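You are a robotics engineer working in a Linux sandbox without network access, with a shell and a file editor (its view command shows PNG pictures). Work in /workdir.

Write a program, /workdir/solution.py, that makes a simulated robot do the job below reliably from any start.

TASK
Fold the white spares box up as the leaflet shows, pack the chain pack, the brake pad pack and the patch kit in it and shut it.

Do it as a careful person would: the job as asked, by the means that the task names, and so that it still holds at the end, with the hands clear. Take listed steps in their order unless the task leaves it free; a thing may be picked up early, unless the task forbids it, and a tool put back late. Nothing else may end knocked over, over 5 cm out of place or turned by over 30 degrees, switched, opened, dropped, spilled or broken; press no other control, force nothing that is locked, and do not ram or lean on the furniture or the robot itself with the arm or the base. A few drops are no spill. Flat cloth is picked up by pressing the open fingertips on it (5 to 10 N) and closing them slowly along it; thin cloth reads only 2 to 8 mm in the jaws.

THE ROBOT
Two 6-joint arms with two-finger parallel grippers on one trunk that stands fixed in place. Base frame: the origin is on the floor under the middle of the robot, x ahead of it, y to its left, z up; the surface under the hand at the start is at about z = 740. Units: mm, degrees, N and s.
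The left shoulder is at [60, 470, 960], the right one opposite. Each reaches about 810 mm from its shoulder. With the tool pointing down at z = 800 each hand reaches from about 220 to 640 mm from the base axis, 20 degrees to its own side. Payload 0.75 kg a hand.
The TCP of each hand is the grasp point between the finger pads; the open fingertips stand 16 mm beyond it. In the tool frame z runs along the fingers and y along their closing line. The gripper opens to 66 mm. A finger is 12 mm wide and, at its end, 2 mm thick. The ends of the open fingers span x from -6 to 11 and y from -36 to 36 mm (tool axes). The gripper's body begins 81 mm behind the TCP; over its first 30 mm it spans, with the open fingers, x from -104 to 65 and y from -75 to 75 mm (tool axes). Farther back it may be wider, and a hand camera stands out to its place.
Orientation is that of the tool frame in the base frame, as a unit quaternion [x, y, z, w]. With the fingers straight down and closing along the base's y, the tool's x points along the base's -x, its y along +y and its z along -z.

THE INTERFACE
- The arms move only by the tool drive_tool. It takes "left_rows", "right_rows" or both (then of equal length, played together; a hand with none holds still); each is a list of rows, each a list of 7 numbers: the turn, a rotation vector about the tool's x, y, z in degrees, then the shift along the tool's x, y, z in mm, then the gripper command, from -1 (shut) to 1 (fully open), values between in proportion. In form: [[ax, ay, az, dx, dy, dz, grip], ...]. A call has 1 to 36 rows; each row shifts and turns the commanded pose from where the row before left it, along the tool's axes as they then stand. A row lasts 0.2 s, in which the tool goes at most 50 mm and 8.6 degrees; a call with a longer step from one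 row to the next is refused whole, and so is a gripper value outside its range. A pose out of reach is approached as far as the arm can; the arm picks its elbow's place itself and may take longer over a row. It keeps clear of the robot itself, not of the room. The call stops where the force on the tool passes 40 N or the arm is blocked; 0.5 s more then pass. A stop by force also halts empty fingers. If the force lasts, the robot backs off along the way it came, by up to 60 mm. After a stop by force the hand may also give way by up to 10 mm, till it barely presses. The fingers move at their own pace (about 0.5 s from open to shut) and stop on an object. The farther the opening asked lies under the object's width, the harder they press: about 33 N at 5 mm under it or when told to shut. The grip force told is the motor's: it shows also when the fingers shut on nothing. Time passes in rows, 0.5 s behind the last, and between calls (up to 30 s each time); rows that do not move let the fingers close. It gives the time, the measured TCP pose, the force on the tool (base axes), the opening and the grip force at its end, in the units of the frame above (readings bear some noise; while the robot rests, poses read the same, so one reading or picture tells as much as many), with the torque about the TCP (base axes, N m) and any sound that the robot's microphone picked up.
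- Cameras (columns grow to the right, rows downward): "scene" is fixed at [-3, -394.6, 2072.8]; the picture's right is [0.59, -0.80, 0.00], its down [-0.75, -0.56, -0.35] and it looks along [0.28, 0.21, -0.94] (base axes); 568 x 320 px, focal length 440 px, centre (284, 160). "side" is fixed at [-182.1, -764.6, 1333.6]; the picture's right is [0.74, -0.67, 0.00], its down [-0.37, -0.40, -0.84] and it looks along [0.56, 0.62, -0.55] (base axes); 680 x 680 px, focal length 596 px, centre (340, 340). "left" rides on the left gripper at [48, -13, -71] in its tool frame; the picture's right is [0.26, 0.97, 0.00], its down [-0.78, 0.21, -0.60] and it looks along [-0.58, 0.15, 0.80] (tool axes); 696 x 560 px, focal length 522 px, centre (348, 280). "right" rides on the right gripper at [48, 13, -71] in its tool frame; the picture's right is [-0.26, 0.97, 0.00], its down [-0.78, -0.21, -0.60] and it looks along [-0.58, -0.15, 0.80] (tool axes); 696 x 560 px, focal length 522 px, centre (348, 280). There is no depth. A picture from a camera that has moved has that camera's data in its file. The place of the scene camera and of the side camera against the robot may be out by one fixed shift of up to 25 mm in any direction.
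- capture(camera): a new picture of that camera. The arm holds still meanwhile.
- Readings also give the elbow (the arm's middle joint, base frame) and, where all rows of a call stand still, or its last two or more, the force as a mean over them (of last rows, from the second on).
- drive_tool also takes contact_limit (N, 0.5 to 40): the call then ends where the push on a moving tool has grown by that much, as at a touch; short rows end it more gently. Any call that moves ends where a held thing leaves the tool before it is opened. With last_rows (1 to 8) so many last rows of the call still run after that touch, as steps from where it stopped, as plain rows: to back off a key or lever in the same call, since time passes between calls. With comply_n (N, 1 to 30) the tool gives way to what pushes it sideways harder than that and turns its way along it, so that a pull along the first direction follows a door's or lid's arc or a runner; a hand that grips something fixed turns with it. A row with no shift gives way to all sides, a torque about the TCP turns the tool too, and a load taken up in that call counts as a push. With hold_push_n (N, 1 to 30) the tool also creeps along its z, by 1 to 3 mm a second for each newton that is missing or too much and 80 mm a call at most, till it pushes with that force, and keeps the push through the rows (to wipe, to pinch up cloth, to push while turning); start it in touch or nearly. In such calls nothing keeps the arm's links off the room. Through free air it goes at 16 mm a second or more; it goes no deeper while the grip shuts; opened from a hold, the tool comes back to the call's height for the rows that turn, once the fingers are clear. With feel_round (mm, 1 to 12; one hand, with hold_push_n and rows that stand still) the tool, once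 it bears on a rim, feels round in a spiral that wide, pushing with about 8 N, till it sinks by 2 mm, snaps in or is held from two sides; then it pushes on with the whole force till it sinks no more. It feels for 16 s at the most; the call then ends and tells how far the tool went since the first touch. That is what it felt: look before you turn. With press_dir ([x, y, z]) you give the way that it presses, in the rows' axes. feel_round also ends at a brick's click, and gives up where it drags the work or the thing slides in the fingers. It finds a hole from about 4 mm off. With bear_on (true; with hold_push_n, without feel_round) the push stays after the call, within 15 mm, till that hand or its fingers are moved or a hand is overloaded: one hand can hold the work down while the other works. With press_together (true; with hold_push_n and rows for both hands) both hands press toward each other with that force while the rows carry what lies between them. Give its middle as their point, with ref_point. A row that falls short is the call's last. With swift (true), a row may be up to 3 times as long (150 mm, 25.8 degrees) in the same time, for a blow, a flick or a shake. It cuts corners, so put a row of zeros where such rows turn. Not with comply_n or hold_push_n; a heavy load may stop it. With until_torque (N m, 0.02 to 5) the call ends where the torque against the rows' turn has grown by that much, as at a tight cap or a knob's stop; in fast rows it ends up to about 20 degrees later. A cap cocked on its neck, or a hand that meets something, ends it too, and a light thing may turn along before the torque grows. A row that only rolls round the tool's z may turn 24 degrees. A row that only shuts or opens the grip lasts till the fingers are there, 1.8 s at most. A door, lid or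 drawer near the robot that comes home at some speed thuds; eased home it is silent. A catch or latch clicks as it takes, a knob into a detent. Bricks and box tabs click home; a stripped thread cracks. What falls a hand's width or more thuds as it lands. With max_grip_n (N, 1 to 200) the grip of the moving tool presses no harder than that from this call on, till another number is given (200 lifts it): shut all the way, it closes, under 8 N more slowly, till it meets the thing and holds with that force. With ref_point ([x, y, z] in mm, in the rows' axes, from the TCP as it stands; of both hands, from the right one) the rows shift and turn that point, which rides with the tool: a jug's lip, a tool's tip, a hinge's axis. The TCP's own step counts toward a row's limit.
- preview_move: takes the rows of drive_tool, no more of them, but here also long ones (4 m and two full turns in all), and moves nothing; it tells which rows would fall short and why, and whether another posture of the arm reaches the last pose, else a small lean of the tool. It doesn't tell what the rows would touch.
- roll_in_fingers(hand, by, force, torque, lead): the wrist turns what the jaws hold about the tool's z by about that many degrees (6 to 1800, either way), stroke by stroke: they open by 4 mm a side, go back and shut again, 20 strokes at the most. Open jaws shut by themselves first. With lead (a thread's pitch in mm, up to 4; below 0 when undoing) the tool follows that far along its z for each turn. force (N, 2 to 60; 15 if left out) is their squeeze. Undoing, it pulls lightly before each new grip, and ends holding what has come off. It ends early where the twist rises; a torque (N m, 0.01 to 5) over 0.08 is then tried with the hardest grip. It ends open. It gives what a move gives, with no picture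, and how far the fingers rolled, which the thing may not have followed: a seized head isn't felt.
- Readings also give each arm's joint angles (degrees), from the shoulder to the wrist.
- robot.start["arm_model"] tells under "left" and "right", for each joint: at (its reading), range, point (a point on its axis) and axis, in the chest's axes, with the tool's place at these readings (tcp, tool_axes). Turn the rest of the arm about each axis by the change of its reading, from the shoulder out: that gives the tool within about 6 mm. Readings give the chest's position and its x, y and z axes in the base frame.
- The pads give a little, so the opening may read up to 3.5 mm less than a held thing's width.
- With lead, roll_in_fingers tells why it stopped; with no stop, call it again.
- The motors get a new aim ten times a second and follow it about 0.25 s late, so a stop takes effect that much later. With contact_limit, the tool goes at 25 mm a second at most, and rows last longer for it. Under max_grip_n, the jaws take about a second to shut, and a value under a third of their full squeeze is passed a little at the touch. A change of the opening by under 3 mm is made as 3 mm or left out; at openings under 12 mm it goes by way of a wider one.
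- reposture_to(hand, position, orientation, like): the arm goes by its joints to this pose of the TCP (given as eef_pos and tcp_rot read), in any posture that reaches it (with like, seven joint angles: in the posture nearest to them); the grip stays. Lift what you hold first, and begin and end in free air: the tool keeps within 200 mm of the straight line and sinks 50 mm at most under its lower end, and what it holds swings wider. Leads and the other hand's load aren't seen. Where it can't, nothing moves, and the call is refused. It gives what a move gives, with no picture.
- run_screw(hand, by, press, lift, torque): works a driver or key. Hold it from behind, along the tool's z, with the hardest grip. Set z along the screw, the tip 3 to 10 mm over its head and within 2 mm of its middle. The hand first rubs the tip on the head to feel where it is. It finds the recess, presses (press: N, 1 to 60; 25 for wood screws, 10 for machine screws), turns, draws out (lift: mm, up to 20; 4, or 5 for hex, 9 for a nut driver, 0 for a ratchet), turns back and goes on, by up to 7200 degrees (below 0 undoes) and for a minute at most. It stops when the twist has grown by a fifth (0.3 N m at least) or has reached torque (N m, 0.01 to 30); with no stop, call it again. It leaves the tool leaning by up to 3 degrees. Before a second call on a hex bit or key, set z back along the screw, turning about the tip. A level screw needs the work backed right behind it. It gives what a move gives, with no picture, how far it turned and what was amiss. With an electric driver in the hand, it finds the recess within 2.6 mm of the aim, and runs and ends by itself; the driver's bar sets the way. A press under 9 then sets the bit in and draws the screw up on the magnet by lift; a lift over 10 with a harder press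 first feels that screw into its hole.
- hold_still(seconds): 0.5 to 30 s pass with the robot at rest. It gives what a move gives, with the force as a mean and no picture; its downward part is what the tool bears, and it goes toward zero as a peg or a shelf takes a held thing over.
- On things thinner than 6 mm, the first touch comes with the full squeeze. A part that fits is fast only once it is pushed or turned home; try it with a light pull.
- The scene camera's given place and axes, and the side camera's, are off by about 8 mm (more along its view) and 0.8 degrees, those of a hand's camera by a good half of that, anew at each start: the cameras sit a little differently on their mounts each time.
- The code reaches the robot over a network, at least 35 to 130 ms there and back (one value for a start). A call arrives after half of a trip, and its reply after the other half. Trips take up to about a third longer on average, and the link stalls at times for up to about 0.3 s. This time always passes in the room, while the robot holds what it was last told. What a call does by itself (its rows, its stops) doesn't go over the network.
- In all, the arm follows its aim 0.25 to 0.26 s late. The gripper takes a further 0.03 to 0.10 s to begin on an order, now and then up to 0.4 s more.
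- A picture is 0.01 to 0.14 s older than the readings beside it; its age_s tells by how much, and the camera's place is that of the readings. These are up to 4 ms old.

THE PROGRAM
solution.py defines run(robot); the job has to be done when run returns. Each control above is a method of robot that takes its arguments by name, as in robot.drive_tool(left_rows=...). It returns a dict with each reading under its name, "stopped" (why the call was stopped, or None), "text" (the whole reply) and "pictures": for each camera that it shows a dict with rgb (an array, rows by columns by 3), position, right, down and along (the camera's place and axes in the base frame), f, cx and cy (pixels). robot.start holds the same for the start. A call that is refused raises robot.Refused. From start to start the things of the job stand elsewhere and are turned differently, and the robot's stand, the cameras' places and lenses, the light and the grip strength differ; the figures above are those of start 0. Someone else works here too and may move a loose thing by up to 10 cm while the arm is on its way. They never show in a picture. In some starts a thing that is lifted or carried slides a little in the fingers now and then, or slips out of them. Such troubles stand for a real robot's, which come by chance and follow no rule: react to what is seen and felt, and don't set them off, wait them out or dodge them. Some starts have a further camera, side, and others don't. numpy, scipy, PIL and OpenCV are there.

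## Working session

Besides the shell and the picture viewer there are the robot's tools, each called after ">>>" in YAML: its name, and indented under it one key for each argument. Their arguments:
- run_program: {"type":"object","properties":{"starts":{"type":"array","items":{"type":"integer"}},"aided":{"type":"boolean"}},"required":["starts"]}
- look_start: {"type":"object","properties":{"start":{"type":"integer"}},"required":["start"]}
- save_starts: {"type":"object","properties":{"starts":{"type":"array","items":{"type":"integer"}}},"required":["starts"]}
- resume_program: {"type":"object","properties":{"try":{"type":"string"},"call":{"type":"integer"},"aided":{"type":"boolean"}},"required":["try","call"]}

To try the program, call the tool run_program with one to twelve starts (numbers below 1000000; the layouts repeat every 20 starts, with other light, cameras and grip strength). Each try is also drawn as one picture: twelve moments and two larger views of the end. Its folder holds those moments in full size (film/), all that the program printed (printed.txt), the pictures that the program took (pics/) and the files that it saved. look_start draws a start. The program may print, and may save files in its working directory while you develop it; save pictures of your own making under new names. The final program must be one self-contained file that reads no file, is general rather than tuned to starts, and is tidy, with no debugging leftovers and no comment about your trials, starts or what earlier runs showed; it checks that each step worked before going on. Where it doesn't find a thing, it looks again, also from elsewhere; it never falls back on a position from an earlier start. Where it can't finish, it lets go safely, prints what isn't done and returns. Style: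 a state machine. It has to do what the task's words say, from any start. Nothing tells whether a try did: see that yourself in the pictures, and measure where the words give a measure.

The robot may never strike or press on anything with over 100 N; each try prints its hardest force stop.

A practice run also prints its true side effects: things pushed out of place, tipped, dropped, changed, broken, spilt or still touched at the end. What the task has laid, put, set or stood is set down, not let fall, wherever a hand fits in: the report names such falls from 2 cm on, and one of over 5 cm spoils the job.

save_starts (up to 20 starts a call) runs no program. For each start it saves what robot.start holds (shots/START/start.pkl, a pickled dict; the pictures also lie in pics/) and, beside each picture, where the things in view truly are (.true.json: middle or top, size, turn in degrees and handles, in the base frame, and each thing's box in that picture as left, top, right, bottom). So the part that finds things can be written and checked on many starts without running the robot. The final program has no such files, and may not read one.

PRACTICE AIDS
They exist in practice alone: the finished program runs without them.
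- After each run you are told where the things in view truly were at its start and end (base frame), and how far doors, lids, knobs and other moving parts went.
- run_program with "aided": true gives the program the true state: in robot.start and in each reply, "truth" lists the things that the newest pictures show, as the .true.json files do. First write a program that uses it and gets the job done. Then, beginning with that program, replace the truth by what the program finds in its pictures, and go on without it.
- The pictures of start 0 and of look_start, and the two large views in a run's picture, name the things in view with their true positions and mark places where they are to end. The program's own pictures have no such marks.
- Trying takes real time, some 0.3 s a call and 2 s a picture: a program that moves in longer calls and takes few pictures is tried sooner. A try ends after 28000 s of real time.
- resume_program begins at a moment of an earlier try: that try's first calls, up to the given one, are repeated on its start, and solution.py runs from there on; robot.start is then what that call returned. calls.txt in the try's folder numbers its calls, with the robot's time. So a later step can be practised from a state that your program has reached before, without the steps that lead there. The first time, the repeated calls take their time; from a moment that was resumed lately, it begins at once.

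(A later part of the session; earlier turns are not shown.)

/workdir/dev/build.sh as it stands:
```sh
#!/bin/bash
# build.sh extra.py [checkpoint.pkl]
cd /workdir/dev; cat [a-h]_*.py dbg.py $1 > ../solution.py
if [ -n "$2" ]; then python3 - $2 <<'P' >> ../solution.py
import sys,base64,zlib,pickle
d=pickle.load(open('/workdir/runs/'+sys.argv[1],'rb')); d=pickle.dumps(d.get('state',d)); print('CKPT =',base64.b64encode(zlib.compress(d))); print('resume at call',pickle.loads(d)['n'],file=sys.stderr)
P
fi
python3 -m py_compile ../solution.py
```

>>> run_program:
  starts: [232,236,239,227,225,230]
  aided: true

```text
start 232: the program crashed; ended at 67 s after 30 calls; force stops 0; side effects: none; picture: runs/125_start232/film.png
truly, at the start (base frame, mm): white spares box middle [422.0, -220.0, 741.0], turned 177.0 degrees; chain pack middle [494.0, 67.0, 759.0], turned -102.0 degrees; white spares box inside top [422.0, -222.0, 743.0], turned 177.0 degrees; brake pad pack middle [408.0, 87.0, 758.0], turned -105.0 degrees; patch kit middle [326.0, 106.0, 758.0], turned -109.0 degrees; spares board middle [408.0, 87.0, 744.0], turned -103.0 degrees; white spares box right side middle [299.0, -214.0, 741.0], turned to 0.0 degrees (shut 90.0, open 0.0); white spares box right front ear middle [305.0, -106.0, 741.0], turned to -0.0 degrees (shut 90.0, open 0.0); white spares box front wall middle [428.0, -112.0, 741.0], turned to -0.0 degrees (shut 90.0, open 0.0); white spares box right back ear middle [293.0, -321.0, 741.0], turned to 0.0 degrees (shut 90.0, open 0.0); white spares box back wall middle [416.0, -329.0, 741.0], turned to -0.0 degrees (shut 90.0, open 0.0); white spares box wall top middle [429.0, -83.0, 741.0], turned to -0.0 degrees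 (shut 90.0, open 0.0); white spares box inner wall middle [431.0, -53.0, 741.0], turned to -0.0 degrees (shut 90.0, open 0.0); white spares box left side middle [545.0, -227.0, 741.0], turned to 0.0 degrees (shut 90.0, open 0.0); white spares box left front ear middle [551.0, -120.0, 741.0], turned to -0.0 degrees (shut 90.0, open 0.0); white spares box left back ear middle [539.0, -335.0, 741.0], turned to 0.0 degrees (shut 90.0, open 0.0)
truly, at the end (base frame, mm): white spares box middle [422.0, -220.0, 741.0], turned 177.0 degrees; chain pack middle [494.0, 67.0, 759.0], turned -102.0 degrees; white spares box inside top [422.0, -222.0, 743.0], turned 177.0 degrees; brake pad pack middle [408.0, 87.0, 758.0], turned -105.0 degrees; patch kit middle [326.0, 106.0, 758.0], turned -109.0 degrees; spares board middle [408.0, 87.0, 744.0], turned -103.0 degrees; white spares box inner wall middle [431.0, -53.0, 741.0], turned to -0.0 degrees (shut 90.0, open 0.0); white spares box wall top middle [429.0, -83.0, 741.0], turned to -0.0 degrees (shut 90.0, open 0.0); white spares box front wall middle [428.0, -112.0, 741.0], turned to -0.0 degrees (shut 90.0, open 0.0); white spares box left front ear middle [551.0, -120.0, 741.0], turned to -0.0 degrees (shut 90.0, open 0.0); white spares box right front ear middle [305.0, -106.0, 741.0], turned to -0.0 degrees (shut 90.0, open 0.0); white spares box lid middle [410.0, -431.0, 741.0], turned to 0.0 degrees (shut 90.0, open 0.0); white spares box right lid wing middle [298.0, -429.0, 741.0], turned to 0.0 degrees (shut 90.0, open 0.0); white spares box lid flap middle [405.0, -530.0, 741.0], turned to 0.0 degrees (shut 90.0, open 0.0); white spares box back wall middle [416.0, -329.0, 741.0], turned to -0.0 degrees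 (shut 90.0, open 0.0); white spares box left lid wing middle [522.0, -441.0, 741.0], turned to 0.0 degrees (shut 90.0, open 0.0)
truly, parts that move: white spares box right side turns from 90 (shut) to 0 (open) degrees: 0 at the start, 0 to 0 on the way, 0 at the end; white spares box right front ear turns from 90 (shut) to 0 (open) degrees: -0 at the start, -0 to -0 on the way, -0 at the end; white spares box front wall turns from 90 (shut) to 0 (open) degrees: -0 at the start, -0 to -0 on the way, -0 at the end; white spares box right back ear turns from 90 (shut) to 0 (open) degrees: 0 at the start, 0 to 0 on the way, 0 at the end; white spares box back wall turns from 90 (shut) to 0 (open) degrees: -0 at the start, -0 to -0 on the way, -0 at the end; white spares box wall top turns from 90 (shut) to 0 (open) degrees: -0 at the start, -0 to -0 on the way, -0 at the end; white spares box inner wall turns from 90 (shut) to 0 (open) degrees: -0 at the start, -0 to -0 on the way, -0 at the end; white spares box left side turns from 90 (shut) to 0 (open) degrees: 0 at the start, 0 to 0 on the way, 0 at the end
Traceback (most recent call last):
  File "solution.py", line 2273, in run
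    if not begin(job): job.run()
           ~~~~~^^^^^
  File "solution.py", line 2287, in begin
    pickle.dump((name, tag, view, pack.__dict__, B.robot.things.get(name)), open(f'v_{name[:2]}_{tag}.pkl', 'wb'))
    ~~~~~~~~~~~^^^^^^^^^^^^^^^^^^^^^^^^^^^^^^^^^^^^^^^^^^^^^^^^^^^^^^^^^^^^^^^^^^^^^^^^^^^^^^^^^^^^^^^^^^^^^^^^^^^
_pickle.PicklingError: Can't pickle <class '<run_path>.View'>: import of module '<run_path>' failed

start 236: the program crashed; ended at 67 s after 30 calls; force stops 0; side effects: none; picture: runs/125_start236/film.png
truly, at the start (base frame, mm): white spares box middle [375.0, -236.0, 741.0], turned -178.0 degrees; chain pack middle [466.0, 63.0, 759.0], turned -94.0 degrees; white spares box inside top [375.0, -237.0, 743.0], turned -178.0 degrees; brake pad pack middle [379.0, 71.0, 758.0], turned -97.0 degrees; patch kit middle [294.0, 79.0, 758.0], turned -101.0 degrees; spares board middle [379.0, 71.0, 744.0], turned -95.0 degrees; white spares box front wall middle [371.0, -127.0, 741.0], turned to -0.0 degrees (shut 90.0, open 0.0); white spares box right side middle [252.0, -240.0, 741.0], turned to 0.0 degrees (shut 90.0, open 0.0); white spares box wall top middle [370.0, -98.0, 741.0], turned to -0.0 degrees (shut 90.0, open 0.0); white spares box inner wall middle [368.0, -68.0, 741.0], turned to -0.0 degrees (shut 90.0, open 0.0); white spares box right front ear middle [248.0, -133.0, 741.0], turned to -0.0 degrees (shut 90.0, open 0.0); white spares box back wall middle [379.0, -344.0, 741.0], turned to -0.0 degrees (shut 90.0, open 0.0); white spares box left side middle [498.0, -231.0, 741.0], turned to 0.0 degrees (shut 90.0, open 0.0); white spares box left front ear middle [494.0, -123.0, 741.0], turned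 to -0.0 degrees (shut 90.0, open 0.0); white spares box right back ear middle [256.0, -348.0, 741.0], turned to 0.0 degrees (shut 90.0, open 0.0); white spares box left back ear middle [502.0, -338.0, 741.0], turned to 0.0 degrees (shut 90.0, open 0.0)
truly, at the end (base frame, mm): white spares box middle [375.0, -236.0, 741.0], turned -178.0 degrees; chain pack middle [466.0, 63.0, 759.0], turned -94.0 degrees; white spares box inside top [375.0, -237.0, 743.0], turned -178.0 degrees; brake pad pack middle [379.0, 71.0, 758.0], turned -97.0 degrees; patch kit middle [294.0, 79.0, 758.0], turned -101.0 degrees; spares board middle [379.0, 71.0, 744.0], turned -95.0 degrees; white spares box inner wall middle [368.0, -68.0, 741.0], turned to -0.0 degrees (shut 90.0, open 0.0); white spares box wall top middle [370.0, -98.0, 741.0], turned to -0.0 degrees (shut 90.0, open 0.0); white spares box left front ear middle [494.0, -123.0, 741.0], turned to -0.0 degrees (shut 90.0, open 0.0); white spares box front wall middle [371.0, -127.0, 741.0], turned to -0.0 degrees (shut 90.0, open 0.0); white spares box right front ear middle [248.0, -133.0, 741.0], turned to -0.0 degrees (shut 90.0, open 0.0); white spares box lid middle [383.0, -447.0, 741.0], turned to 0.0 degrees (shut 90.0, open 0.0); white spares box right lid wing middle [271.0, -454.0, 741.0], turned to 0.0 degrees (shut 90.0, open 0.0); white spares box back wall middle [379.0, -344.0, 741.0], turned to -0.0 degrees (shut 90.0, open 0.0); white spares box lid flap middle [387.0, -545.0, 741.0], turned to 0.0 degrees (shut 90.0, open 0.0); white spares box left side middle [498.0, -231.0, 741.0], turned to 0.0 degrees (shut 90.0, open 0.0)
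truly, parts that move: white spares box front wall turns from 90 (shut) to 0 (open) degrees: -0 at the start, -0 to -0 on the way, -0 at the end; white spares box right side turns from 90 (shut) to 0 (open) degrees: 0 at the start, 0 to 0 on the way, 0 at the end; white spares box wall top turns from 90 (shut) to 0 (open) degrees: -0 at the start, -0 to -0 on the way, -0 at the end; white spares box inner wall turns from 90 (shut) to 0 (open) degrees: -0 at the start, -0 to -0 on the way, -0 at the end; white spares box right front ear turns from 90 (shut) to 0 (open) degrees: -0 at the start, -0 to -0 on the way, -0 at the end; white spares box back wall turns from 90 (shut) to 0 (open) degrees: -0 at the start, -0 to -0 on the way, -0 at the end; white spares box left side turns from 90 (shut) to 0 (open) degrees: 0 at the start, 0 to 0 on the way, 0 at the end; white spares box left front ear turns from 90 (shut) to 0 (open) degrees: -0 at the start, -0 to -0 on the way, -0 at the end
Traceback (most recent call last):
  File "solution.py", line 2273, in run
    if not begin(job): job.run()
           ~~~~~^^^^^
  File "solution.py", line 2287, in begin
    pickle.dump((name, tag, view, pack.__dict__, B.robot.things.get(name)), open(f'v_{name[:2]}_{tag}.pkl', 'wb'))
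    ~~~~~~~~~~~^^^^^^^^^^^^^^^^^^^^^^^^^^^^^^^^^^^^^^^^^^^^^^^^^^^^^^^^^^^^^^^^^^^^^^^^^^^^^^^^^^^^^^^^^^^^^^^^^^^
_pickle.PicklingError: Can't pickle <class '<run_path>.View'>: import of module '<run_path>' failed

start 239: the program crashed; ended at 67 s after 29 calls; force stops 0; side effects: none; picture: runs/125_start239/film.png
truly, at the start (base frame, mm): white spares box middle [366.0, -224.0, 741.0], turned -180.0 degrees; chain pack middle [461.0, 97.0, 759.0], turned -106.0 degrees; white spares box inside top [366.0, -225.0, 743.0], turned -180.0 degrees; brake pad pack middle [377.0, 123.0, 758.0], turned -110.0 degrees; patch kit middle [296.0, 149.0, 758.0], turned -113.0 degrees; white spares box front wall middle [366.0, -115.0, 741.0], turned to -0.0 degrees (shut 90.0, open 0.0); white spares box wall top middle [366.0, -85.0, 741.0], turned to -0.0 degrees (shut 90.0, open 0.0); white spares box inner wall middle [365.0, -56.0, 741.0], turned to -0.0 degrees (shut 90.0, open 0.0); white spares box left front ear middle [489.0, -116.0, 741.0], turned to -0.0 degrees (shut 90.0, open 0.0); white spares box left side middle [489.0, -223.0, 741.0], turned to 0.0 degrees (shut 90.0, open 0.0); white spares box right front ear middle [243.0, -116.0, 741.0], turned to -0.0 degrees (shut 90.0, open 0.0); white spares box right side middle [243.0, -224.0, 741.0], turned to 0.0 degrees (shut 90.0, open 0.0); white spares box back wall middle [366.0, -332.0, 741.0], turned to -0.0 degrees (shut 90.0, open 0.0); spares board middle [377.0, 123.0, 744.0], turned -108.0 degrees; white spares box left back ear middle [489.0, -331.0, 741.0], turned to 0.0 degrees (shut 90.0, open 0.0); white spares box right back ear middle [243.0, -331.0, 741.0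], turned to 0.0 degrees (shut 90.0, open 0.0)
truly, at the end (base frame, mm): white spares box middle [366.0, -224.0, 741.0], turned -180.0 degrees; chain pack middle [461.0, 97.0, 759.0], turned -106.0 degrees; white spares box inside top [366.0, -225.0, 743.0], turned -180.0 degrees; brake pad pack middle [377.0, 123.0, 758.0], turned -110.0 degrees; patch kit middle [296.0, 149.0, 758.0], turned -113.0 degrees; spares board middle [377.0, 123.0, 744.0], turned -108.0 degrees; white spares box inner wall middle [365.0, -56.0, 741.0], turned to -0.0 degrees (shut 90.0, open 0.0); white spares box wall top middle [366.0, -85.0, 741.0], turned to -0.0 degrees (shut 90.0, open 0.0); white spares box left front ear middle [489.0, -116.0, 741.0], turned to -0.0 degrees (shut 90.0, open 0.0); white spares box front wall middle [366.0, -115.0, 741.0], turned to -0.0 degrees (shut 90.0, open 0.0); white spares box lid middle [366.0, -435.0, 741.0], turned to 0.0 degrees (shut 90.0, open 0.0); white spares box right lid wing middle [254.0, -438.0, 741.0], turned to 0.0 degrees (shut 90.0, open 0.0); white spares box right front ear middle [243.0, -116.0, 741.0], turned to -0.0 degrees (shut 90.0, open 0.0); white spares box back wall middle [366.0, -332.0, 741.0], turned to -0.0 degrees (shut 90.0, open 0.0); white spares box lid flap middle [367.0, -533.0, 741.0], turned to 0.0 degrees (shut 90.0, open 0.0); white spares box right back ear middle [243.0, -331.0, 741.0], turned to 0.0 degrees (shut 90.0, open 0.0)
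truly, parts that move: white spares box front wall turns from 90 (shut) to 0 (open) degrees: -0 at the start, -0 to -0 on the way, -0 at the end; white spares box wall top turns from 90 (shut) to 0 (open) degrees: -0 at the start, -0 to -0 on the way, -0 at the end; white spares box inner wall turns from 90 (shut) to 0 (open) degrees: -0 at the start, -0 to -0 on the way, -0 at the end; white spares box left front ear turns from 90 (shut) to 0 (open) degrees: -0 at the start, -0 to -0 on the way, -0 at the end; white spares box left side turns from 90 (shut) to 0 (open) degrees: 0 at the start, 0 to 0 on the way, 0 at the end; white spares box right front ear turns from 90 (shut) to 0 (open) degrees: -0 at the start, -0 to -0 on the way, -0 at the end; white spares box right side turns from 90 (shut) to 0 (open) degrees: 0 at the start, 0 to 0 on the way, 0 at the end; white spares box back wall turns from 90 (shut) to 0 (open) degrees: -0 at the start, -0 to -0 on the way, -0 at the end
Traceback (most recent call last):
  File "solution.py", line 2273, in run
    if not begin(job): job.run()
           ~~~~~^^^^^
  File "solution.py", line 2287, in begin
    pickle.dump((name, tag, view, pack.__dict__, B.robot.things.get(name)), open(f'v_{name[:2]}_{tag}.pkl', 'wb'))
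    ~~~~~~~~~~~^^^^^^^^^^^^^^^^^^^^^^^^^^^^^^^^^^^^^^^^^^^^^^^^^^^^^^^^^^^^^^^^^^^^^^^^^^^^^^^^^^^^^^^^^^^^^^^^^^^
_pickle.PicklingError: Can't pickle <class '<run_path>.View'>: import of module '<run_path>' failed

start 227: the program crashed; ended at 68 s after 30 calls; force stops 0; side effects: none; picture: runs/125_start227/film.png
truly, at the start (base frame, mm): white spares box middle [358.0, -241.0, 741.0], turned -179.0 degrees; chain pack middle [481.0, 70.0, 759.0], turned -110.0 degrees; white spares box inside top [358.0, -243.0, 743.0], turned -179.0 degrees; brake pad pack middle [400.0, 103.0, 758.0], turned -114.0 degrees; patch kit middle [321.0, 134.0, 758.0], turned -117.0 degrees; white spares box left side middle [481.0, -239.0, 741.0], turned to 0.0 degrees (shut 90.0, open 0.0); box leaflet middle [651.0, -275.0, 873.0], turned -92.0 degrees; white spares box left back ear middle [482.0, -347.0, 741.0], turned to 0.0 degrees (shut 90.0, open 0.0); spares board middle [400.0, 103.0, 744.0], turned -112.0 degrees; white spares box back wall middle [359.0, -350.0, 741.0], turned to -0.0 degrees (shut 90.0, open 0.0); white spares box left front ear middle [479.0, -132.0, 741.0], turned to -0.0 degrees (shut 90.0, open 0.0); white spares box front wall middle [356.0, -133.0, 741.0], turned to -0.0 degrees (shut 90.0, open 0.0); white spares box wall top middle [356.0, -103.0, 741.0], turned to -0.0 degrees (shut 90.0, open 0.0); white spares box left lid wing middle [474.0, -454.0, 741.0], turned to 0.0 degrees (shut 90.0, open 0.0); white spares box inner wall middle [355.0, -74.0, 741.0], turned to -0.0 degrees (shut 90.0, open 0.0); white spares box lid middle [361.0, -453.0, 741.0], turned to 0.0 degrees (shut 90.0, open 0.0)
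truly, at the end (base frame, mm): white spares box middle [358.0, -241.0, 741.0], turned -179.0 degrees; chain pack middle [481.0, 70.0, 759.0], turned -110.0 degrees; white spares box inside top [358.0, -243.0, 743.0], turned -179.0 degrees; brake pad pack middle [400.0, 103.0, 758.0], turned -114.0 degrees; patch kit middle [321.0, 134.0, 758.0], turned -117.0 degrees; spares board middle [400.0, 103.0, 744.0], turned -112.0 degrees; white spares box inner wall middle [355.0, -74.0, 741.0], turned to -0.0 degrees (shut 90.0, open 0.0); white spares box wall top middle [356.0, -103.0, 741.0], turned to -0.0 degrees (shut 90.0, open 0.0); white spares box left front ear middle [479.0, -132.0, 741.0], turned to -0.0 degrees (shut 90.0, open 0.0); white spares box front wall middle [356.0, -133.0, 741.0], turned to -0.0 degrees (shut 90.0, open 0.0); white spares box lid middle [361.0, -453.0, 741.0], turned to 0.0 degrees (shut 90.0, open 0.0); white spares box right lid wing middle [249.0, -458.0, 741.0], turned to 0.0 degrees (shut 90.0, open 0.0); white spares box back wall middle [359.0, -350.0, 741.0], turned to -0.0 degrees (shut 90.0, open 0.0); white spares box lid flap middle [363.0, -551.0, 741.0], turned to 0.0 degrees (shut 90.0, open 0.0); white spares box right back ear middle [236.0, -351.0, 741.0], turned to 0.0 degrees (shut 90.0, open 0.0); white spares box right front ear middle [233.0, -136.0, 741.0], turned to -0.0 degrees (shut 90.0, open 0.0)
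truly, parts that move: white spares box left side turns from 90 (shut) to 0 (open) degrees: 0 at the start, 0 to 0 on the way, 0 at the end; white spares box left back ear turns from 90 (shut) to 0 (open) degrees: 0 at the start, 0 to 0 on the way, 0 at the end; white spares box back wall turns from 90 (shut) to 0 (open) degrees: -0 at the start, -0 to -0 on the way, -0 at the end; white spares box left front ear turns from 90 (shut) to 0 (open) degrees: -0 at the start, -0 to -0 on the way, -0 at the end; white spares box front wall turns from 90 (shut) to 0 (open) degrees: -0 at the start, -0 to -0 on the way, -0 at the end; white spares box wall top turns from 90 (shut) to 0 (open) degrees: -0 at the start, -0 to -0 on the way, -0 at the end; white spares box left lid wing turns from 90 (shut) to 0 (open) degrees: 0 at the start, 0 to 0 on the way, 0 at the end; white spares box inner wall turns from 90 (shut) to 0 (open) degrees: -0 at the start, -0 to -0 on the way, -0 at the end
Traceback (most recent call last):
  File "solution.py", line 2273, in run
    if not begin(job): job.run()
           ~~~~~^^^^^
  File "solution.py", line 2287, in begin
    pickle.dump((name, tag, view, pack.__dict__, B.robot.things.get(name)), open(f'v_{name[:2]}_{tag}.pkl', 'wb'))
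    ~~~~~~~~~~~^^^^^^^^^^^^^^^^^^^^^^^^^^^^^^^^^^^^^^^^^^^^^^^^^^^^^^^^^^^^^^^^^^^^^^^^^^^^^^^^^^^^^^^^^^^^^^^^^^^
_pickle.PicklingError: Can't pickle <class '<run_path>.View'>: import of module '<run_path>' failed

start 225: the program crashed; ended at 64 s after 29 calls; force stops 0; side effects: none; picture: runs/125_start225/film.png
truly, at the start (base frame, mm): white spares box middle [453.0, -96.0, 741.0], turned -169.0 degrees; chain pack middle [480.0, 256.0, 759.0], turned -94.0 degrees; white spares box inside top [453.0, -98.0, 743.0], turned -169.0 degrees; brake pad pack middle [393.0, 264.0, 758.0], turned -97.0 degrees; patch kit middle [308.0, 272.0, 758.0], turned -101.0 degrees; white spares box right side middle [332.0, -119.0, 741.0], turned to 0.0 degrees (shut 90.0, open 0.0); white spares box right front ear middle [312.0, -14.0, 741.0], turned to -0.0 degrees (shut 90.0, open 0.0); spares board middle [393.0, 264.0, 744.0], turned -95.0 degrees; white spares box front wall middle [432.0, 10.0, 741.0], turned to -0.0 degrees (shut 90.0, open 0.0); white spares box right back ear middle [352.0, -225.0, 741.0], turned to 0.0 degrees (shut 90.0, open 0.0); white spares box wall top middle [427.0, 39.0, 741.0], turned to -0.0 degrees (shut 90.0, open 0.0); white spares box inner wall middle [421.0, 68.0, 741.0], turned to -0.0 degrees (shut 90.0, open 0.0); white spares box back wall middle [473.0, -203.0, 741.0], turned to -0.0 degrees (shut 90.0, open 0.0); white spares box left side middle [574.0, -73.0, 741.0], turned to 0.0 degrees (shut 90.0, open 0.0); white spares box left front ear middle [553.0, 32.0, 741.0], turned to -0.0 degrees (shut 90.0, open 0.0); white spares box right lid wing middle [382.0, -328.0, 741.0], turned to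 0.0 degrees (shut 90.0, open 0.0)
truly, at the end (base frame, mm): white spares box middle [453.0, -96.0, 741.0], turned -169.0 degrees; chain pack middle [480.0, 256.0, 759.0], turned -94.0 degrees; white spares box inside top [453.0, -98.0, 743.0], turned -169.0 degrees; brake pad pack middle [393.0, 264.0, 758.0], turned -97.0 degrees; patch kit middle [308.0, 272.0, 758.0], turned -101.0 degrees; spares board middle [393.0, 264.0, 744.0], turned -95.0 degrees; white spares box inner wall middle [421.0, 68.0, 741.0], turned to -0.0 degrees (shut 90.0, open 0.0); white spares box wall top middle [427.0, 39.0, 741.0], turned to -0.0 degrees (shut 90.0, open 0.0); white spares box left front ear middle [553.0, 32.0, 741.0], turned to -0.0 degrees (shut 90.0, open 0.0); white spares box front wall middle [432.0, 10.0, 741.0], turned to -0.0 degrees (shut 90.0, open 0.0); white spares box right lid wing middle [382.0, -328.0, 741.0], turned to 0.0 degrees (shut 90.0, open 0.0); white spares box right back ear middle [352.0, -225.0, 741.0], turned to 0.0 degrees (shut 90.0, open 0.0); white spares box lid middle [492.0, -304.0, 741.0], turned to 0.0 degrees (shut 90.0, open 0.0); white spares box right front ear middle [312.0, -14.0, 741.0], turned to -0.0 degrees (shut 90.0, open 0.0); white spares box back wall middle [473.0, -203.0, 741.0], turned to -0.0 degrees (shut 90.0, open 0.0); white spares box lid flap middle [510.0, -401.0, 741.0], turned to 0.0 degrees (shut 90.0, open 0.0)
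truly, parts that move: white spares box right side turns from 90 (shut) to 0 (open) degrees: 0 at the start, 0 to 0 on the way, 0 at the end; white spares box right front ear turns from 90 (shut) to 0 (open) degrees: -0 at the start, -0 to -0 on the way, -0 at the end; white spares box front wall turns from 90 (shut) to 0 (open) degrees: -0 at the start, -0 to -0 on the way, -0 at the end; white spares box right back ear turns from 90 (shut) to 0 (open) degrees: 0 at the start, 0 to 0 on the way, 0 at the end; white spares box wall top turns from 90 (shut) to 0 (open) degrees: -0 at the start, -0 to -0 on the way, -0 at the end; white spares box inner wall turns from 90 (shut) to 0 (open) degrees: -0 at the start, -0 to -0 on the way, -0 at the end; white spares box back wall turns from 90 (shut) to 0 (open) degrees: -0 at the start, -0 to -0 on the way, -0 at the end; white spares box left side turns from 90 (shut) to 0 (open) degrees: 0 at the start, 0 to 0 on the way, 0 at the end
Traceback (most recent call last):
  File "solution.py", line 2273, in run
    if not begin(job): job.run()
           ~~~~~^^^^^
  File "solution.py", line 2287, in begin
    pickle.dump((name, tag, view, pack.__dict__, B.robot.things.get(name)), open(f'v_{name[:2]}_{tag}.pkl', 'wb'))
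    ~~~~~~~~~~~^^^^^^^^^^^^^^^^^^^^^^^^^^^^^^^^^^^^^^^^^^^^^^^^^^^^^^^^^^^^^^^^^^^^^^^^^^^^^^^^^^^^^^^^^^^^^^^^^^^
_pickle.PicklingError: Can't pickle <class '<run_path>.View'>: import of module '<run_path>' failed

start 230: the program crashed; ended at 66 s after 30 calls; force stops 0; side effects: none; picture: runs/125_start230/film.png
truly, at the start (base frame, mm): white spares box middle [368.0, -241.0, 741.0], turned -161.0 degrees; chain pack middle [449.0, 78.0, 759.0], turned -106.0 degrees; white spares box inside top [368.0, -242.0, 743.0], turned -161.0 degrees; brake pad pack middle [365.0, 105.0, 758.0], turned -109.0 degrees; patch kit middle [284.0, 130.0, 758.0], turned -113.0 degrees; white spares box front wall middle [333.0, -138.0, 741.0], turned to -0.0 degrees (shut 90.0, open 0.0); white spares box wall top middle [323.0, -110.0, 741.0], turned to -0.0 degrees (shut 90.0, open 0.0); white spares box inner wall middle [314.0, -82.0, 741.0], turned to -0.0 degrees (shut 90.0, open 0.0); white spares box right front ear middle [217.0, -178.0, 741.0], turned to -0.0 degrees (shut 90.0, open 0.0); spares board middle [365.0, 105.0, 744.0], turned -107.0 degrees; white spares box left front ear middle [450.0, -100.0, 741.0], turned to -0.0 degrees (shut 90.0, open 0.0); white spares box right side middle [251.0, -280.0, 741.0], turned to 0.0 degrees (shut 90.0, open 0.0); white spares box left side middle [484.0, -201.0, 741.0], turned to 0.0 degrees (shut 90.0, open 0.0); white spares box back wall middle [402.0, -343.0, 741.0], turned to -0.0 degrees (shut 90.0, open 0.0); white spares box right back ear middle [286.0, -382.0, 741.0], turned to 0.0 degrees (shut 90.0, open 0.0); white spares box left back ear middle [519.0, -303.0, 741.0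], turned to 0.0 degrees (shut 90.0, open 0.0)
truly, at the end (base frame, mm): white spares box middle [368.0, -241.0, 741.0], turned -161.0 degrees; chain pack middle [449.0, 78.0, 759.0], turned -106.0 degrees; white spares box inside top [368.0, -242.0, 743.0], turned -161.0 degrees; brake pad pack middle [365.0, 105.0, 758.0], turned -109.0 degrees; patch kit middle [284.0, 130.0, 758.0], turned -113.0 degrees; spares board middle [365.0, 105.0, 744.0], turned -107.0 degrees; white spares box left front ear middle [450.0, -100.0, 741.0], turned to -0.0 degrees (shut 90.0, open 0.0); white spares box inner wall middle [314.0, -82.0, 741.0], turned to -0.0 degrees (shut 90.0, open 0.0); white spares box wall top middle [323.0, -110.0, 741.0], turned to -0.0 degrees (shut 90.0, open 0.0); white spares box front wall middle [333.0, -138.0, 741.0], turned to -0.0 degrees (shut 90.0, open 0.0); white spares box right lid wing middle [330.0, -480.0, 741.0], turned to 0.0 degrees (shut 90.0, open 0.0); white spares box right back ear middle [286.0, -382.0, 741.0], turned to 0.0 degrees (shut 90.0, open 0.0); white spares box left side middle [484.0, -201.0, 741.0], turned to 0.0 degrees (shut 90.0, open 0.0); white spares box lid middle [436.0, -441.0, 741.0], turned to 0.0 degrees (shut 90.0, open 0.0); white spares box back wall middle [402.0, -343.0, 741.0], turned to -0.0 degrees (shut 90.0, open 0.0); white spares box lid flap middle [467.0, -534.0, 741.0], turned to 0.0 degrees (shut 90.0, open 0.0)
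truly, parts that move: white spares box front wall turns from 90 (shut) to 0 (open) degrees: -0 at the start, -0 to -0 on the way, -0 at the end; white spares box wall top turns from 90 (shut) to 0 (open) degrees: -0 at the start, -0 to -0 on the way, -0 at the end; white spares box inner wall turns from 90 (shut) to 0 (open) degrees: -0 at the start, -0 to -0 on the way, -0 at the end; white spares box right front ear turns from 90 (shut) to 0 (open) degrees: -0 at the start, -0 to -0 on the way, -0 at the end; white spares box left front ear turns from 90 (shut) to 0 (open) degrees: -0 at the start, -0 to -0 on the way, -0 at the end; white spares box right side turns from 90 (shut) to 0 (open) degrees: 0 at the start, 0 to 0 on the way, 0 at the end; white spares box left side turns from 90 (shut) to 0 (open) degrees: 0 at the start, 0 to 0 on the way, 0 at the end; white spares box back wall turns from 90 (shut) to 0 (open) degrees: -0 at the start, -0 to -0 on the way, -0 at the end
Traceback (most recent call last):
  File "solution.py", line 2273, in run
    if not begin(job): job.run()
           ~~~~~^^^^^
  File "solution.py", line 2287, in begin
    pickle.dump((name, tag, view, pack.__dict__, B.robot.things.get(name)), open(f'v_{name[:2]}_{tag}.pkl', 'wb'))
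    ~~~~~~~~~~~^^^^^^^^^^^^^^^^^^^^^^^^^^^^^^^^^^^^^^^^^^^^^^^^^^^^^^^^^^^^^^^^^^^^^^^^^^^^^^^^^^^^^^^^^^^^^^^^^^^
_pickle.PicklingError: Can't pickle <class '<run_path>.View'>: import of module '<run_path>' failed
```

```bash
cd /workdir && sed -i 's/pickle.dump((name, tag, view, /pickle.dump((name, tag, view.__dict__, /' dev/t3.py && dev/build.sh t3.py
```

```text
(no output)
```

>>> run_program:
  starts: [232,236,239,225]
  aided: true

```text
start 232: the program ran to its end; ended at 100 s after 65 calls; force stops 0; side effects: none; picture: runs/126_start232/film.png
truly, at the start (base frame, mm): white spares box middle [422.0, -220.0, 741.0], turned 177.0 degrees; chain pack middle [494.0, 67.0, 759.0], turned -102.0 degrees; white spares box inside top [422.0, -222.0, 743.0], turned 177.0 degrees; brake pad pack middle [408.0, 87.0, 758.0], turned -105.0 degrees; patch kit middle [326.0, 106.0, 758.0], turned -109.0 degrees; spares board middle [408.0, 87.0, 744.0], turned -103.0 degrees; white spares box right side middle [299.0, -214.0, 741.0], turned to 0.0 degrees (shut 90.0, open 0.0); white spares box right front ear middle [305.0, -106.0, 741.0], turned to -0.0 degrees (shut 90.0, open 0.0); white spares box front wall middle [428.0, -112.0, 741.0], turned to -0.0 degrees (shut 90.0, open 0.0); white spares box right back ear middle [293.0, -321.0, 741.0], turned to 0.0 degrees (shut 90.0, open 0.0); white spares box back wall middle [416.0, -329.0, 741.0], turned to -0.0 degrees (shut 90.0, open 0.0); white spares box wall top middle [429.0, -83.0, 741.0], turned to -0.0 degrees (shut 90.0, open 0.0); white spares box inner wall middle [431.0, -53.0, 741.0], turned to -0.0 degrees (shut 90.0, open 0.0); white spares box left side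 middle [545.0, -227.0, 741.0], turned to 0.0 degrees (shut 90.0, open 0.0); white spares box left front ear middle [551.0, -120.0, 741.0], turned to -0.0 degrees (shut 90.0, open 0.0); white spares box left back ear middle [539.0, -335.0, 741.0], turned to 0.0 degrees (shut 90.0, open 0.0)
truly, at the end (base frame, mm): white spares box middle [422.0, -220.0, 741.0], turned 177.0 degrees; chain pack middle [494.0, 67.0, 759.0], turned -102.0 degrees; white spares box inside top [422.0, -222.0, 743.0], turned 177.0 degrees; brake pad pack middle [408.0, 87.0, 758.0], turned -105.0 degrees; patch kit middle [326.0, 106.0, 758.0], turned -109.0 degrees; spares board middle [408.0, 87.0, 744.0], turned -103.0 degrees; white spares box inner wall middle [431.0, -53.0, 741.0], turned to -0.0 degrees (shut 90.0, open 0.0); white spares box wall top middle [429.0, -83.0, 741.0], turned to -0.0 degrees (shut 90.0, open 0.0); white spares box right front ear middle [305.0, -106.0, 741.0], turned to -0.0 degrees (shut 90.0, open 0.0); white spares box front wall middle [428.0, -112.0, 741.0], turned to -0.0 degrees (shut 90.0, open 0.0); white spares box lid middle [410.0, -431.0, 741.0], turned to 0.0 degrees (shut 90.0, open 0.0); white spares box right lid wing middle [298.0, -429.0, 741.0], turned to 0.0 degrees (shut 90.0, open 0.0); white spares box lid flap middle [405.0, -530.0, 741.0], turned to 0.0 degrees (shut 90.0, open 0.0); white spares box back wall middle [416.0, -329.0, 741.0], turned to -0.0 degrees (shut 90.0, open 0.0); white spares box left lid wing middle [522.0, -441.0, 741.0], turned to 0.0 degrees (shut 90.0, open 0.0); white spares box right back ear middle [293.0, -321.0, 741.0], turned to 0.0 degrees (shut 90.0, open 0.0)
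truly, parts that move: white spares box right side turns from 90 (shut) to 0 (open) degrees: 0 at the start, 0 to 0 on the way, 0 at the end; white spares box right front ear turns from 90 (shut) to 0 (open) degrees: -0 at the start, -0 to -0 on the way, -0 at the end; white spares box front wall turns from 90 (shut) to 0 (open) degrees: -0 at the start, -0 to -0 on the way, -0 at the end; white spares box right back ear turns from 90 (shut) to 0 (open) degrees: 0 at the start, 0 to 0 on the way, 0 at the end; white spares box back wall turns from 90 (shut) to 0 (open) degrees: -0 at the start, -0 to -0 on the way, -0 at the end; white spares box wall top turns from 90 (shut) to 0 (open) degrees: -0 at the start, -0 to -0 on the way, -0 at the end; white spares box inner wall turns from 90 (shut) to 0 (open) degrees: -0 at the start, -0 to -0 on the way, -0 at the end; white spares box left side turns from 90 (shut) to 0 (open) degrees: 0 at the start, 0 to 0 on the way, 0 at the end

start 236: the program ran to its end; ended at 98 s after 65 calls; force stops 0; side effects: none; picture: runs/126_start236/film.png
truly, at the start (base frame, mm): white spares box middle [375.0, -236.0, 741.0], turned -178.0 degrees; chain pack middle [466.0, 63.0, 759.0], turned -94.0 degrees; white spares box inside top [375.0, -237.0, 743.0], turned -178.0 degrees; brake pad pack middle [379.0, 71.0, 758.0], turned -97.0 degrees; patch kit middle [294.0, 79.0, 758.0], turned -101.0 degrees; spares board middle [379.0, 71.0, 744.0], turned -95.0 degrees; white spares box front wall middle [371.0, -127.0, 741.0], turned to -0.0 degrees (shut 90.0, open 0.0); white spares box right side middle [252.0, -240.0, 741.0], turned to 0.0 degrees (shut 90.0, open 0.0); white spares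 box wall top middle [370.0, -98.0, 741.0], turned to -0.0 degrees (shut 90.0, open 0.0); white spares box inner wall middle [368.0, -68.0, 741.0], turned to -0.0 degrees (shut 90.0, open 0.0); white spares box right front ear middle [248.0, -133.0, 741.0], turned to -0.0 degrees (shut 90.0, open 0.0); white spares box back wall middle [379.0, -344.0, 741.0], turned to -0.0 degrees (shut 90.0, open 0.0); white spares box left side middle [498.0, -231.0, 741.0], turned to 0.0 degrees (shut 90.0, open 0.0); white spares box left front ear middle [494.0, -123.0, 741.0], turned to -0.0 degrees (shut 90.0, open 0.0); white spares box right back ear middle [256.0, -348.0, 741.0], turned to 0.0 degrees (shut 90.0, open 0.0); white spares box left back ear middle [502.0, -338.0, 741.0], turned to 0.0 degrees (shut 90.0, open 0.0)
truly, at the end (base frame, mm): white spares box middle [375.0, -236.0, 741.0], turned -178.0 degrees; chain pack middle [466.0, 63.0, 759.0], turned -94.0 degrees; white spares box inside top [375.0, -237.0, 743.0], turned -178.0 degrees; brake pad pack middle [406.0, 95.0, 758.0], turned -96.0 degrees; patch kit middle [294.0, 79.0, 758.0], turned -101.0 degrees; spares board middle [379.0, 71.0, 744.0], turned -95.0 degrees; white spares box inner wall middle [368.0, -68.0, 741.0], turned to -0.0 degrees (shut 90.0, open 0.0); white spares box wall top middle [370.0, -98.0, 741.0], turned to -0.0 degrees (shut 90.0, open 0.0); white spares box right front ear middle [248.0, -133.0, 741.0], turned to -0.0 degrees (shut 90.0, open 0.0); white spares box front wall middle [371.0, -127.0, 741.0], turned to -0.0 degrees (shut 90.0, open 0.0); white spares box lid middle [383.0, -447.0, 741.0], turned to 0.0 degrees (shut 90.0, open 0.0); white spares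 box right lid wing middle [271.0, -454.0, 741.0], turned to 0.0 degrees (shut 90.0, open 0.0); white spares box left front ear middle [494.0, -123.0, 741.0], turned to -0.0 degrees (shut 90.0, open 0.0); white spares box back wall middle [379.0, -344.0, 741.0], turned to -0.0 degrees (shut 90.0, open 0.0); white spares box lid flap middle [387.0, -545.0, 741.0], turned to 0.0 degrees (shut 90.0, open 0.0); white spares box right back ear middle [256.0, -348.0, 741.0], turned to 0.0 degrees (shut 90.0, open 0.0)
truly, parts that move: white spares box front wall turns from 90 (shut) to 0 (open) degrees: -0 at the start, -0 to -0 on the way, -0 at the end; white spares box right side turns from 90 (shut) to 0 (open) degrees: 0 at the start, 0 to 0 on the way, 0 at the end; white spares box wall top turns from 90 (shut) to 0 (open) degrees: -0 at the start, -0 to -0 on the way, -0 at the end; white spares box inner wall turns from 90 (shut) to 0 (open) degrees: -0 at the start, -0 to -0 on the way, -0 at the end; white spares box right front ear turns from 90 (shut) to 0 (open) degrees: -0 at the start, -0 to -0 on the way, -0 at the end; white spares box back wall turns from 90 (shut) to 0 (open) degrees: -0 at the start, -0 to -0 on the way, -0 at the end; white spares box left side turns from 90 (shut) to 0 (open) degrees: 0 at the start, 0 to 0 on the way, 0 at the end; white spares box left front ear turns from 90 (shut) to 0 (open) degrees: -0 at the start, -0 to -0 on the way, -0 at the end

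start 239: the program ran to its end; ended at 99 s after 64 calls; force stops 0; side effects: none; picture: runs/126_start239/film.png
truly, at the start (base frame, mm): white spares box middle [366.0, -224.0, 741.0], turned -180.0 degrees; chain pack middle [461.0, 97.0, 759.0], turned -106.0 degrees; white spares box inside top [366.0, -225.0, 743.0], turned -180.0 degrees; brake pad pack middle [377.0, 123.0, 758.0], turned -110.0 degrees; patch kit middle [296.0, 149.0, 758.0], turned -113.0 degrees; white spares box front wall middle [366.0, -115.0, 741.0], turned to -0.0 degrees (shut 90.0, open 0.0); white spares box wall top middle [366.0, -85.0, 741.0], turned to -0.0 degrees (shut 90.0, open 0.0); white spares box inner wall middle [365.0, -56.0, 741.0], turned to -0.0 degrees (shut 90.0, open 0.0); white spares box left front ear middle [489.0, -116.0, 741.0], turned to -0.0 degrees (shut 90.0, open 0.0); white spares box left side middle [489.0, -223.0, 741.0], turned to 0.0 degrees (shut 90.0, open 0.0); white spares box right front ear middle [243.0, -116.0, 741.0], turned to -0.0 degrees (shut 90.0, open 0.0); white spares box right side middle [243.0, -224.0, 741.0], turned to 0.0 degrees (shut 90.0, open 0.0); white spares box back wall middle [366.0, -332.0, 741.0], turned to -0.0 degrees (shut 90.0, open 0.0); spares board middle [377.0, 123.0, 744.0], turned -108.0 degrees; white spares box left back ear middle [489.0, -331.0, 741.0], turned to 0.0 degrees (shut 90.0, open 0.0); white spares box right back ear middle [243.0, -331.0, 741.0], turned to 0.0 degrees (shut 90.0, open 0.0)
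truly, at the end (base frame, mm): white spares box middle [366.0, -224.0, 741.0], turned -180.0 degrees; chain pack middle [461.0, 97.0, 759.0], turned -106.0 degrees; white spares box inside top [366.0, -225.0, 743.0], turned -180.0 degrees; brake pad pack middle [377.0, 123.0, 758.0], turned -110.0 degrees; patch kit middle [296.0, 149.0, 758.0], turned -113.0 degrees; spares board middle [377.0, 123.0, 744.0], turned -108.0 degrees; white spares box inner wall middle [365.0, -56.0, 741.0], turned to -0.0 degrees (shut 90.0, open 0.0); white spares box wall top middle [366.0, -85.0, 741.0], turned to -0.0 degrees (shut 90.0, open 0.0); white spares box lid middle [366.0, -435.0, 741.0], turned to 0.0 degrees (shut 90.0, open 0.0); white spares box right front ear middle [243.0, -116.0, 741.0], turned to -0.0 degrees (shut 90.0, open 0.0); white spares box front wall middle [366.0, -115.0, 741.0], turned to -0.0 degrees (shut 90.0, open 0.0); white spares box right lid wing middle [254.0, -438.0, 741.0], turned to 0.0 degrees (shut 90.0, open 0.0); white spares box back wall middle [366.0, -332.0, 741.0], turned to -0.0 degrees (shut 90.0, open 0.0); white spares box lid flap middle [367.0, -533.0, 741.0], turned to 0.0 degrees (shut 90.0, open 0.0); white spares box right back ear middle [243.0, -331.0, 741.0], turned to 0.0 degrees (shut 90.0, open 0.0); white spares box left lid wing middle [479.0, -438.0, 741.0], turned to 0.0 degrees (shut 90.0, open 0.0)
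truly, parts that move: white spares box front wall turns from 90 (shut) to 0 (open) degrees: -0 at the start, -0 to -0 on the way, -0 at the end; white spares box wall top turns from 90 (shut) to 0 (open) degrees: -0 at the start, -0 to -0 on the way, -0 at the end; white spares box inner wall turns from 90 (shut) to 0 (open) degrees: -0 at the start, -0 to -0 on the way, -0 at the end; white spares box left front ear turns from 90 (shut) to 0 (open) degrees: -0 at the start, -0 to -0 on the way, -0 at the end; white spares box left side turns from 90 (shut) to 0 (open) degrees: 0 at the start, 0 to 0 on the way, 0 at the end; white spares box right front ear turns from 90 (shut) to 0 (open) degrees: -0 at the start, -0 to -0 on the way, -0 at the end; white spares box right side turns from 90 (shut) to 0 (open) degrees: 0 at the start, 0 to 0 on the way, 0 at the end; white spares box back wall turns from 90 (shut) to 0 (open) degrees: -0 at the start, -0 to -0 on the way, -0 at the end

start 225: the program ran to its end; ended at 96 s after 64 calls; force stops 0; side effects: none; picture: runs/126_start225/film.png
truly, at the start (base frame, mm): white spares box middle [453.0, -96.0, 741.0], turned -169.0 degrees; chain pack middle [480.0, 256.0, 759.0], turned -94.0 degrees; white spares box inside top [453.0, -98.0, 743.0], turned -169.0 degrees; brake pad pack middle [393.0, 264.0, 758.0], turned -97.0 degrees; patch kit middle [308.0, 272.0, 758.0], turned -101.0 degrees; white spares box right side middle [332.0, -119.0, 741.0], turned to 0.0 degrees (shut 90.0, open 0.0); white spares box right front ear middle [312.0, -14.0, 741.0], turned to -0.0 degrees (shut 90.0, open 0.0); spares board middle [393.0, 264.0, 744.0], turned -95.0 degrees; white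 spares box front wall middle [432.0, 10.0, 741.0], turned to -0.0 degrees (shut 90.0, open 0.0); white spares box right back ear middle [352.0, -225.0, 741.0], turned to 0.0 degrees (shut 90.0, open 0.0); white spares box wall top middle [427.0, 39.0, 741.0], turned to -0.0 degrees (shut 90.0, open 0.0); white spares box inner wall middle [421.0, 68.0, 741.0], turned to -0.0 degrees (shut 90.0, open 0.0); white spares box back wall middle [473.0, -203.0, 741.0], turned to -0.0 degrees (shut 90.0, open 0.0); white spares box left side middle [574.0, -73.0, 741.0], turned to 0.0 degrees (shut 90.0, open 0.0); white spares box left front ear middle [553.0, 32.0, 741.0], turned to -0.0 degrees (shut 90.0, open 0.0); white spares box right lid wing middle [382.0, -328.0, 741.0], turned to 0.0 degrees (shut 90.0, open 0.0)
truly, at the end (base frame, mm): white spares box middle [453.0, -96.0, 741.0], turned -169.0 degrees; chain pack middle [480.0, 256.0, 759.0], turned -94.0 degrees; white spares box inside top [453.0, -98.0, 743.0], turned -169.0 degrees; brake pad pack middle [374.0, 287.0, 758.0], turned -99.0 degrees; patch kit middle [308.0, 272.0, 758.0], turned -101.0 degrees; spares board middle [393.0, 264.0, 744.0], turned -95.0 degrees; white spares box inner wall middle [421.0, 68.0, 741.0], turned to -0.0 degrees (shut 90.0, open 0.0); white spares box wall top middle [427.0, 39.0, 741.0], turned to -0.0 degrees (shut 90.0, open 0.0); white spares box right lid wing middle [382.0, -328.0, 741.0], turned to 0.0 degrees (shut 90.0, open 0.0); white spares box right back ear middle [352.0, -225.0, 741.0], turned to 0.0 degrees (shut 90.0, open 0.0); white spares box lid middle [492.0, -304.0, 741.0], turned to 0.0 degrees (shut 90.0, open 0.0); white spares box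 right front ear middle [312.0, -14.0, 741.0], turned to -0.0 degrees (shut 90.0, open 0.0); white spares box front wall middle [432.0, 10.0, 741.0], turned to -0.0 degrees (shut 90.0, open 0.0); white spares box back wall middle [473.0, -203.0, 741.0], turned to -0.0 degrees (shut 90.0, open 0.0); white spares box lid flap middle [510.0, -401.0, 741.0], turned to 0.0 degrees (shut 90.0, open 0.0); white spares box right side middle [332.0, -119.0, 741.0], turned to 0.0 degrees (shut 90.0, open 0.0)
truly, parts that move: white spares box right side turns from 90 (shut) to 0 (open) degrees: 0 at the start, 0 to 0 on the way, 0 at the end; white spares box right front ear turns from 90 (shut) to 0 (open) degrees: -0 at the start, -0 to -0 on the way, -0 at the end; white spares box front wall turns from 90 (shut) to 0 (open) degrees: -0 at the start, -0 to -0 on the way, -0 at the end; white spares box right back ear turns from 90 (shut) to 0 (open) degrees: 0 at the start, 0 to 0 on the way, 0 at the end; white spares box wall top turns from 90 (shut) to 0 (open) degrees: -0 at the start, -0 to -0 on the way, -0 at the end; white spares box inner wall turns from 90 (shut) to 0 (open) degrees: -0 at the start, -0 to -0 on the way, -0 at the end; white spares box back wall turns from 90 (shut) to 0 (open) degrees: -0 at the start, -0 to -0 on the way, -0 at the end; white spares box left side turns from 90 (shut) to 0 (open) degrees: 0 at the start, 0 to 0 on the way, 0 at the end
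```

```bash
cd /workdir && for s in 232 236 239 225; do echo == $s; tail -4 runs/126_start$s/log.txt | head -3 | cut -c1-200; done
```

```text
== 232
ch across:0.68(5,37,0) along:0.75(0,-0,0) 20:0.94(0,0,0) 0:0.85(-0,0,0) dz3.3 F2 true(5,5)
br across:0.78(-1,-0,0) along:0.77(-1,-0,0) 20:1.08(-1,-0,0) 0:1.02(-2,-0,0) dz1.5 F2 true(6,6)
pa across:0.66(-1,0,0) along:0.70(18,-20,0) 20:0.87(-1,0,0) 0:0.88(-1,-0,0) dz0.8 F2 true(5,6)
== 236
ch across:0.76(-1,1,0) along:0.79(1,1,0) 20:0.95(-0,0,0) 0:0.91(-0,0,0) dz0.9 F2 true(6,6)
br across:0.87(27,-24,0) along:0.89(27,-23,0) 20:1.12(27,-23,0) 0:1.04(26,-25,0) dz11.4 F14 true(-21,-20)
pa across:0.76(-1,-0,0) along:0.74(0,0,0) 20:0.97(0,0,0) 0:0.99(-1,-1,0) dz1.4 F2 true(6,3)
== 239
ch across:0.73(6,1,-9) along:0.69(0,0,0) 20:0.81(7,-3,-9) 0:0.70(8,-2,-9) dz0.7 F2 true(-1,1)
br across:0.82(2,-0,0) along:0.80(0,0,0) 20:1.07(1,-0,0) 0:0.95(1,-0,0) dz2.1 F2 true(-1,2)
pa across:0.72(1,-0,0) along:0.73(-0,-0,0) 20:1.03(1,0,0) 0:0.95(1,-1,0) dz0.9 F2 true(-1,3)
== 225
ch across:0.71(6,37,0) along:0.77(-0,-0,0) 20:0.97(-0,-1,0) 0:0.87(-0,-0,0) dz-0.6 F1 true(-0,4)
br across:1.31(20,22,0) along:0.88(20,21,0) 20:1.16(20,21,0) 0:1.12(20,20,0) dz11.5 F29 true(18,-20)
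pa across:0.68(-1,0,0) along:0.70(-1,-0,0) 20:0.88(-0,1,0) 0:0.88(-1,1,0) dz1.7 F2 true(0,3)
```

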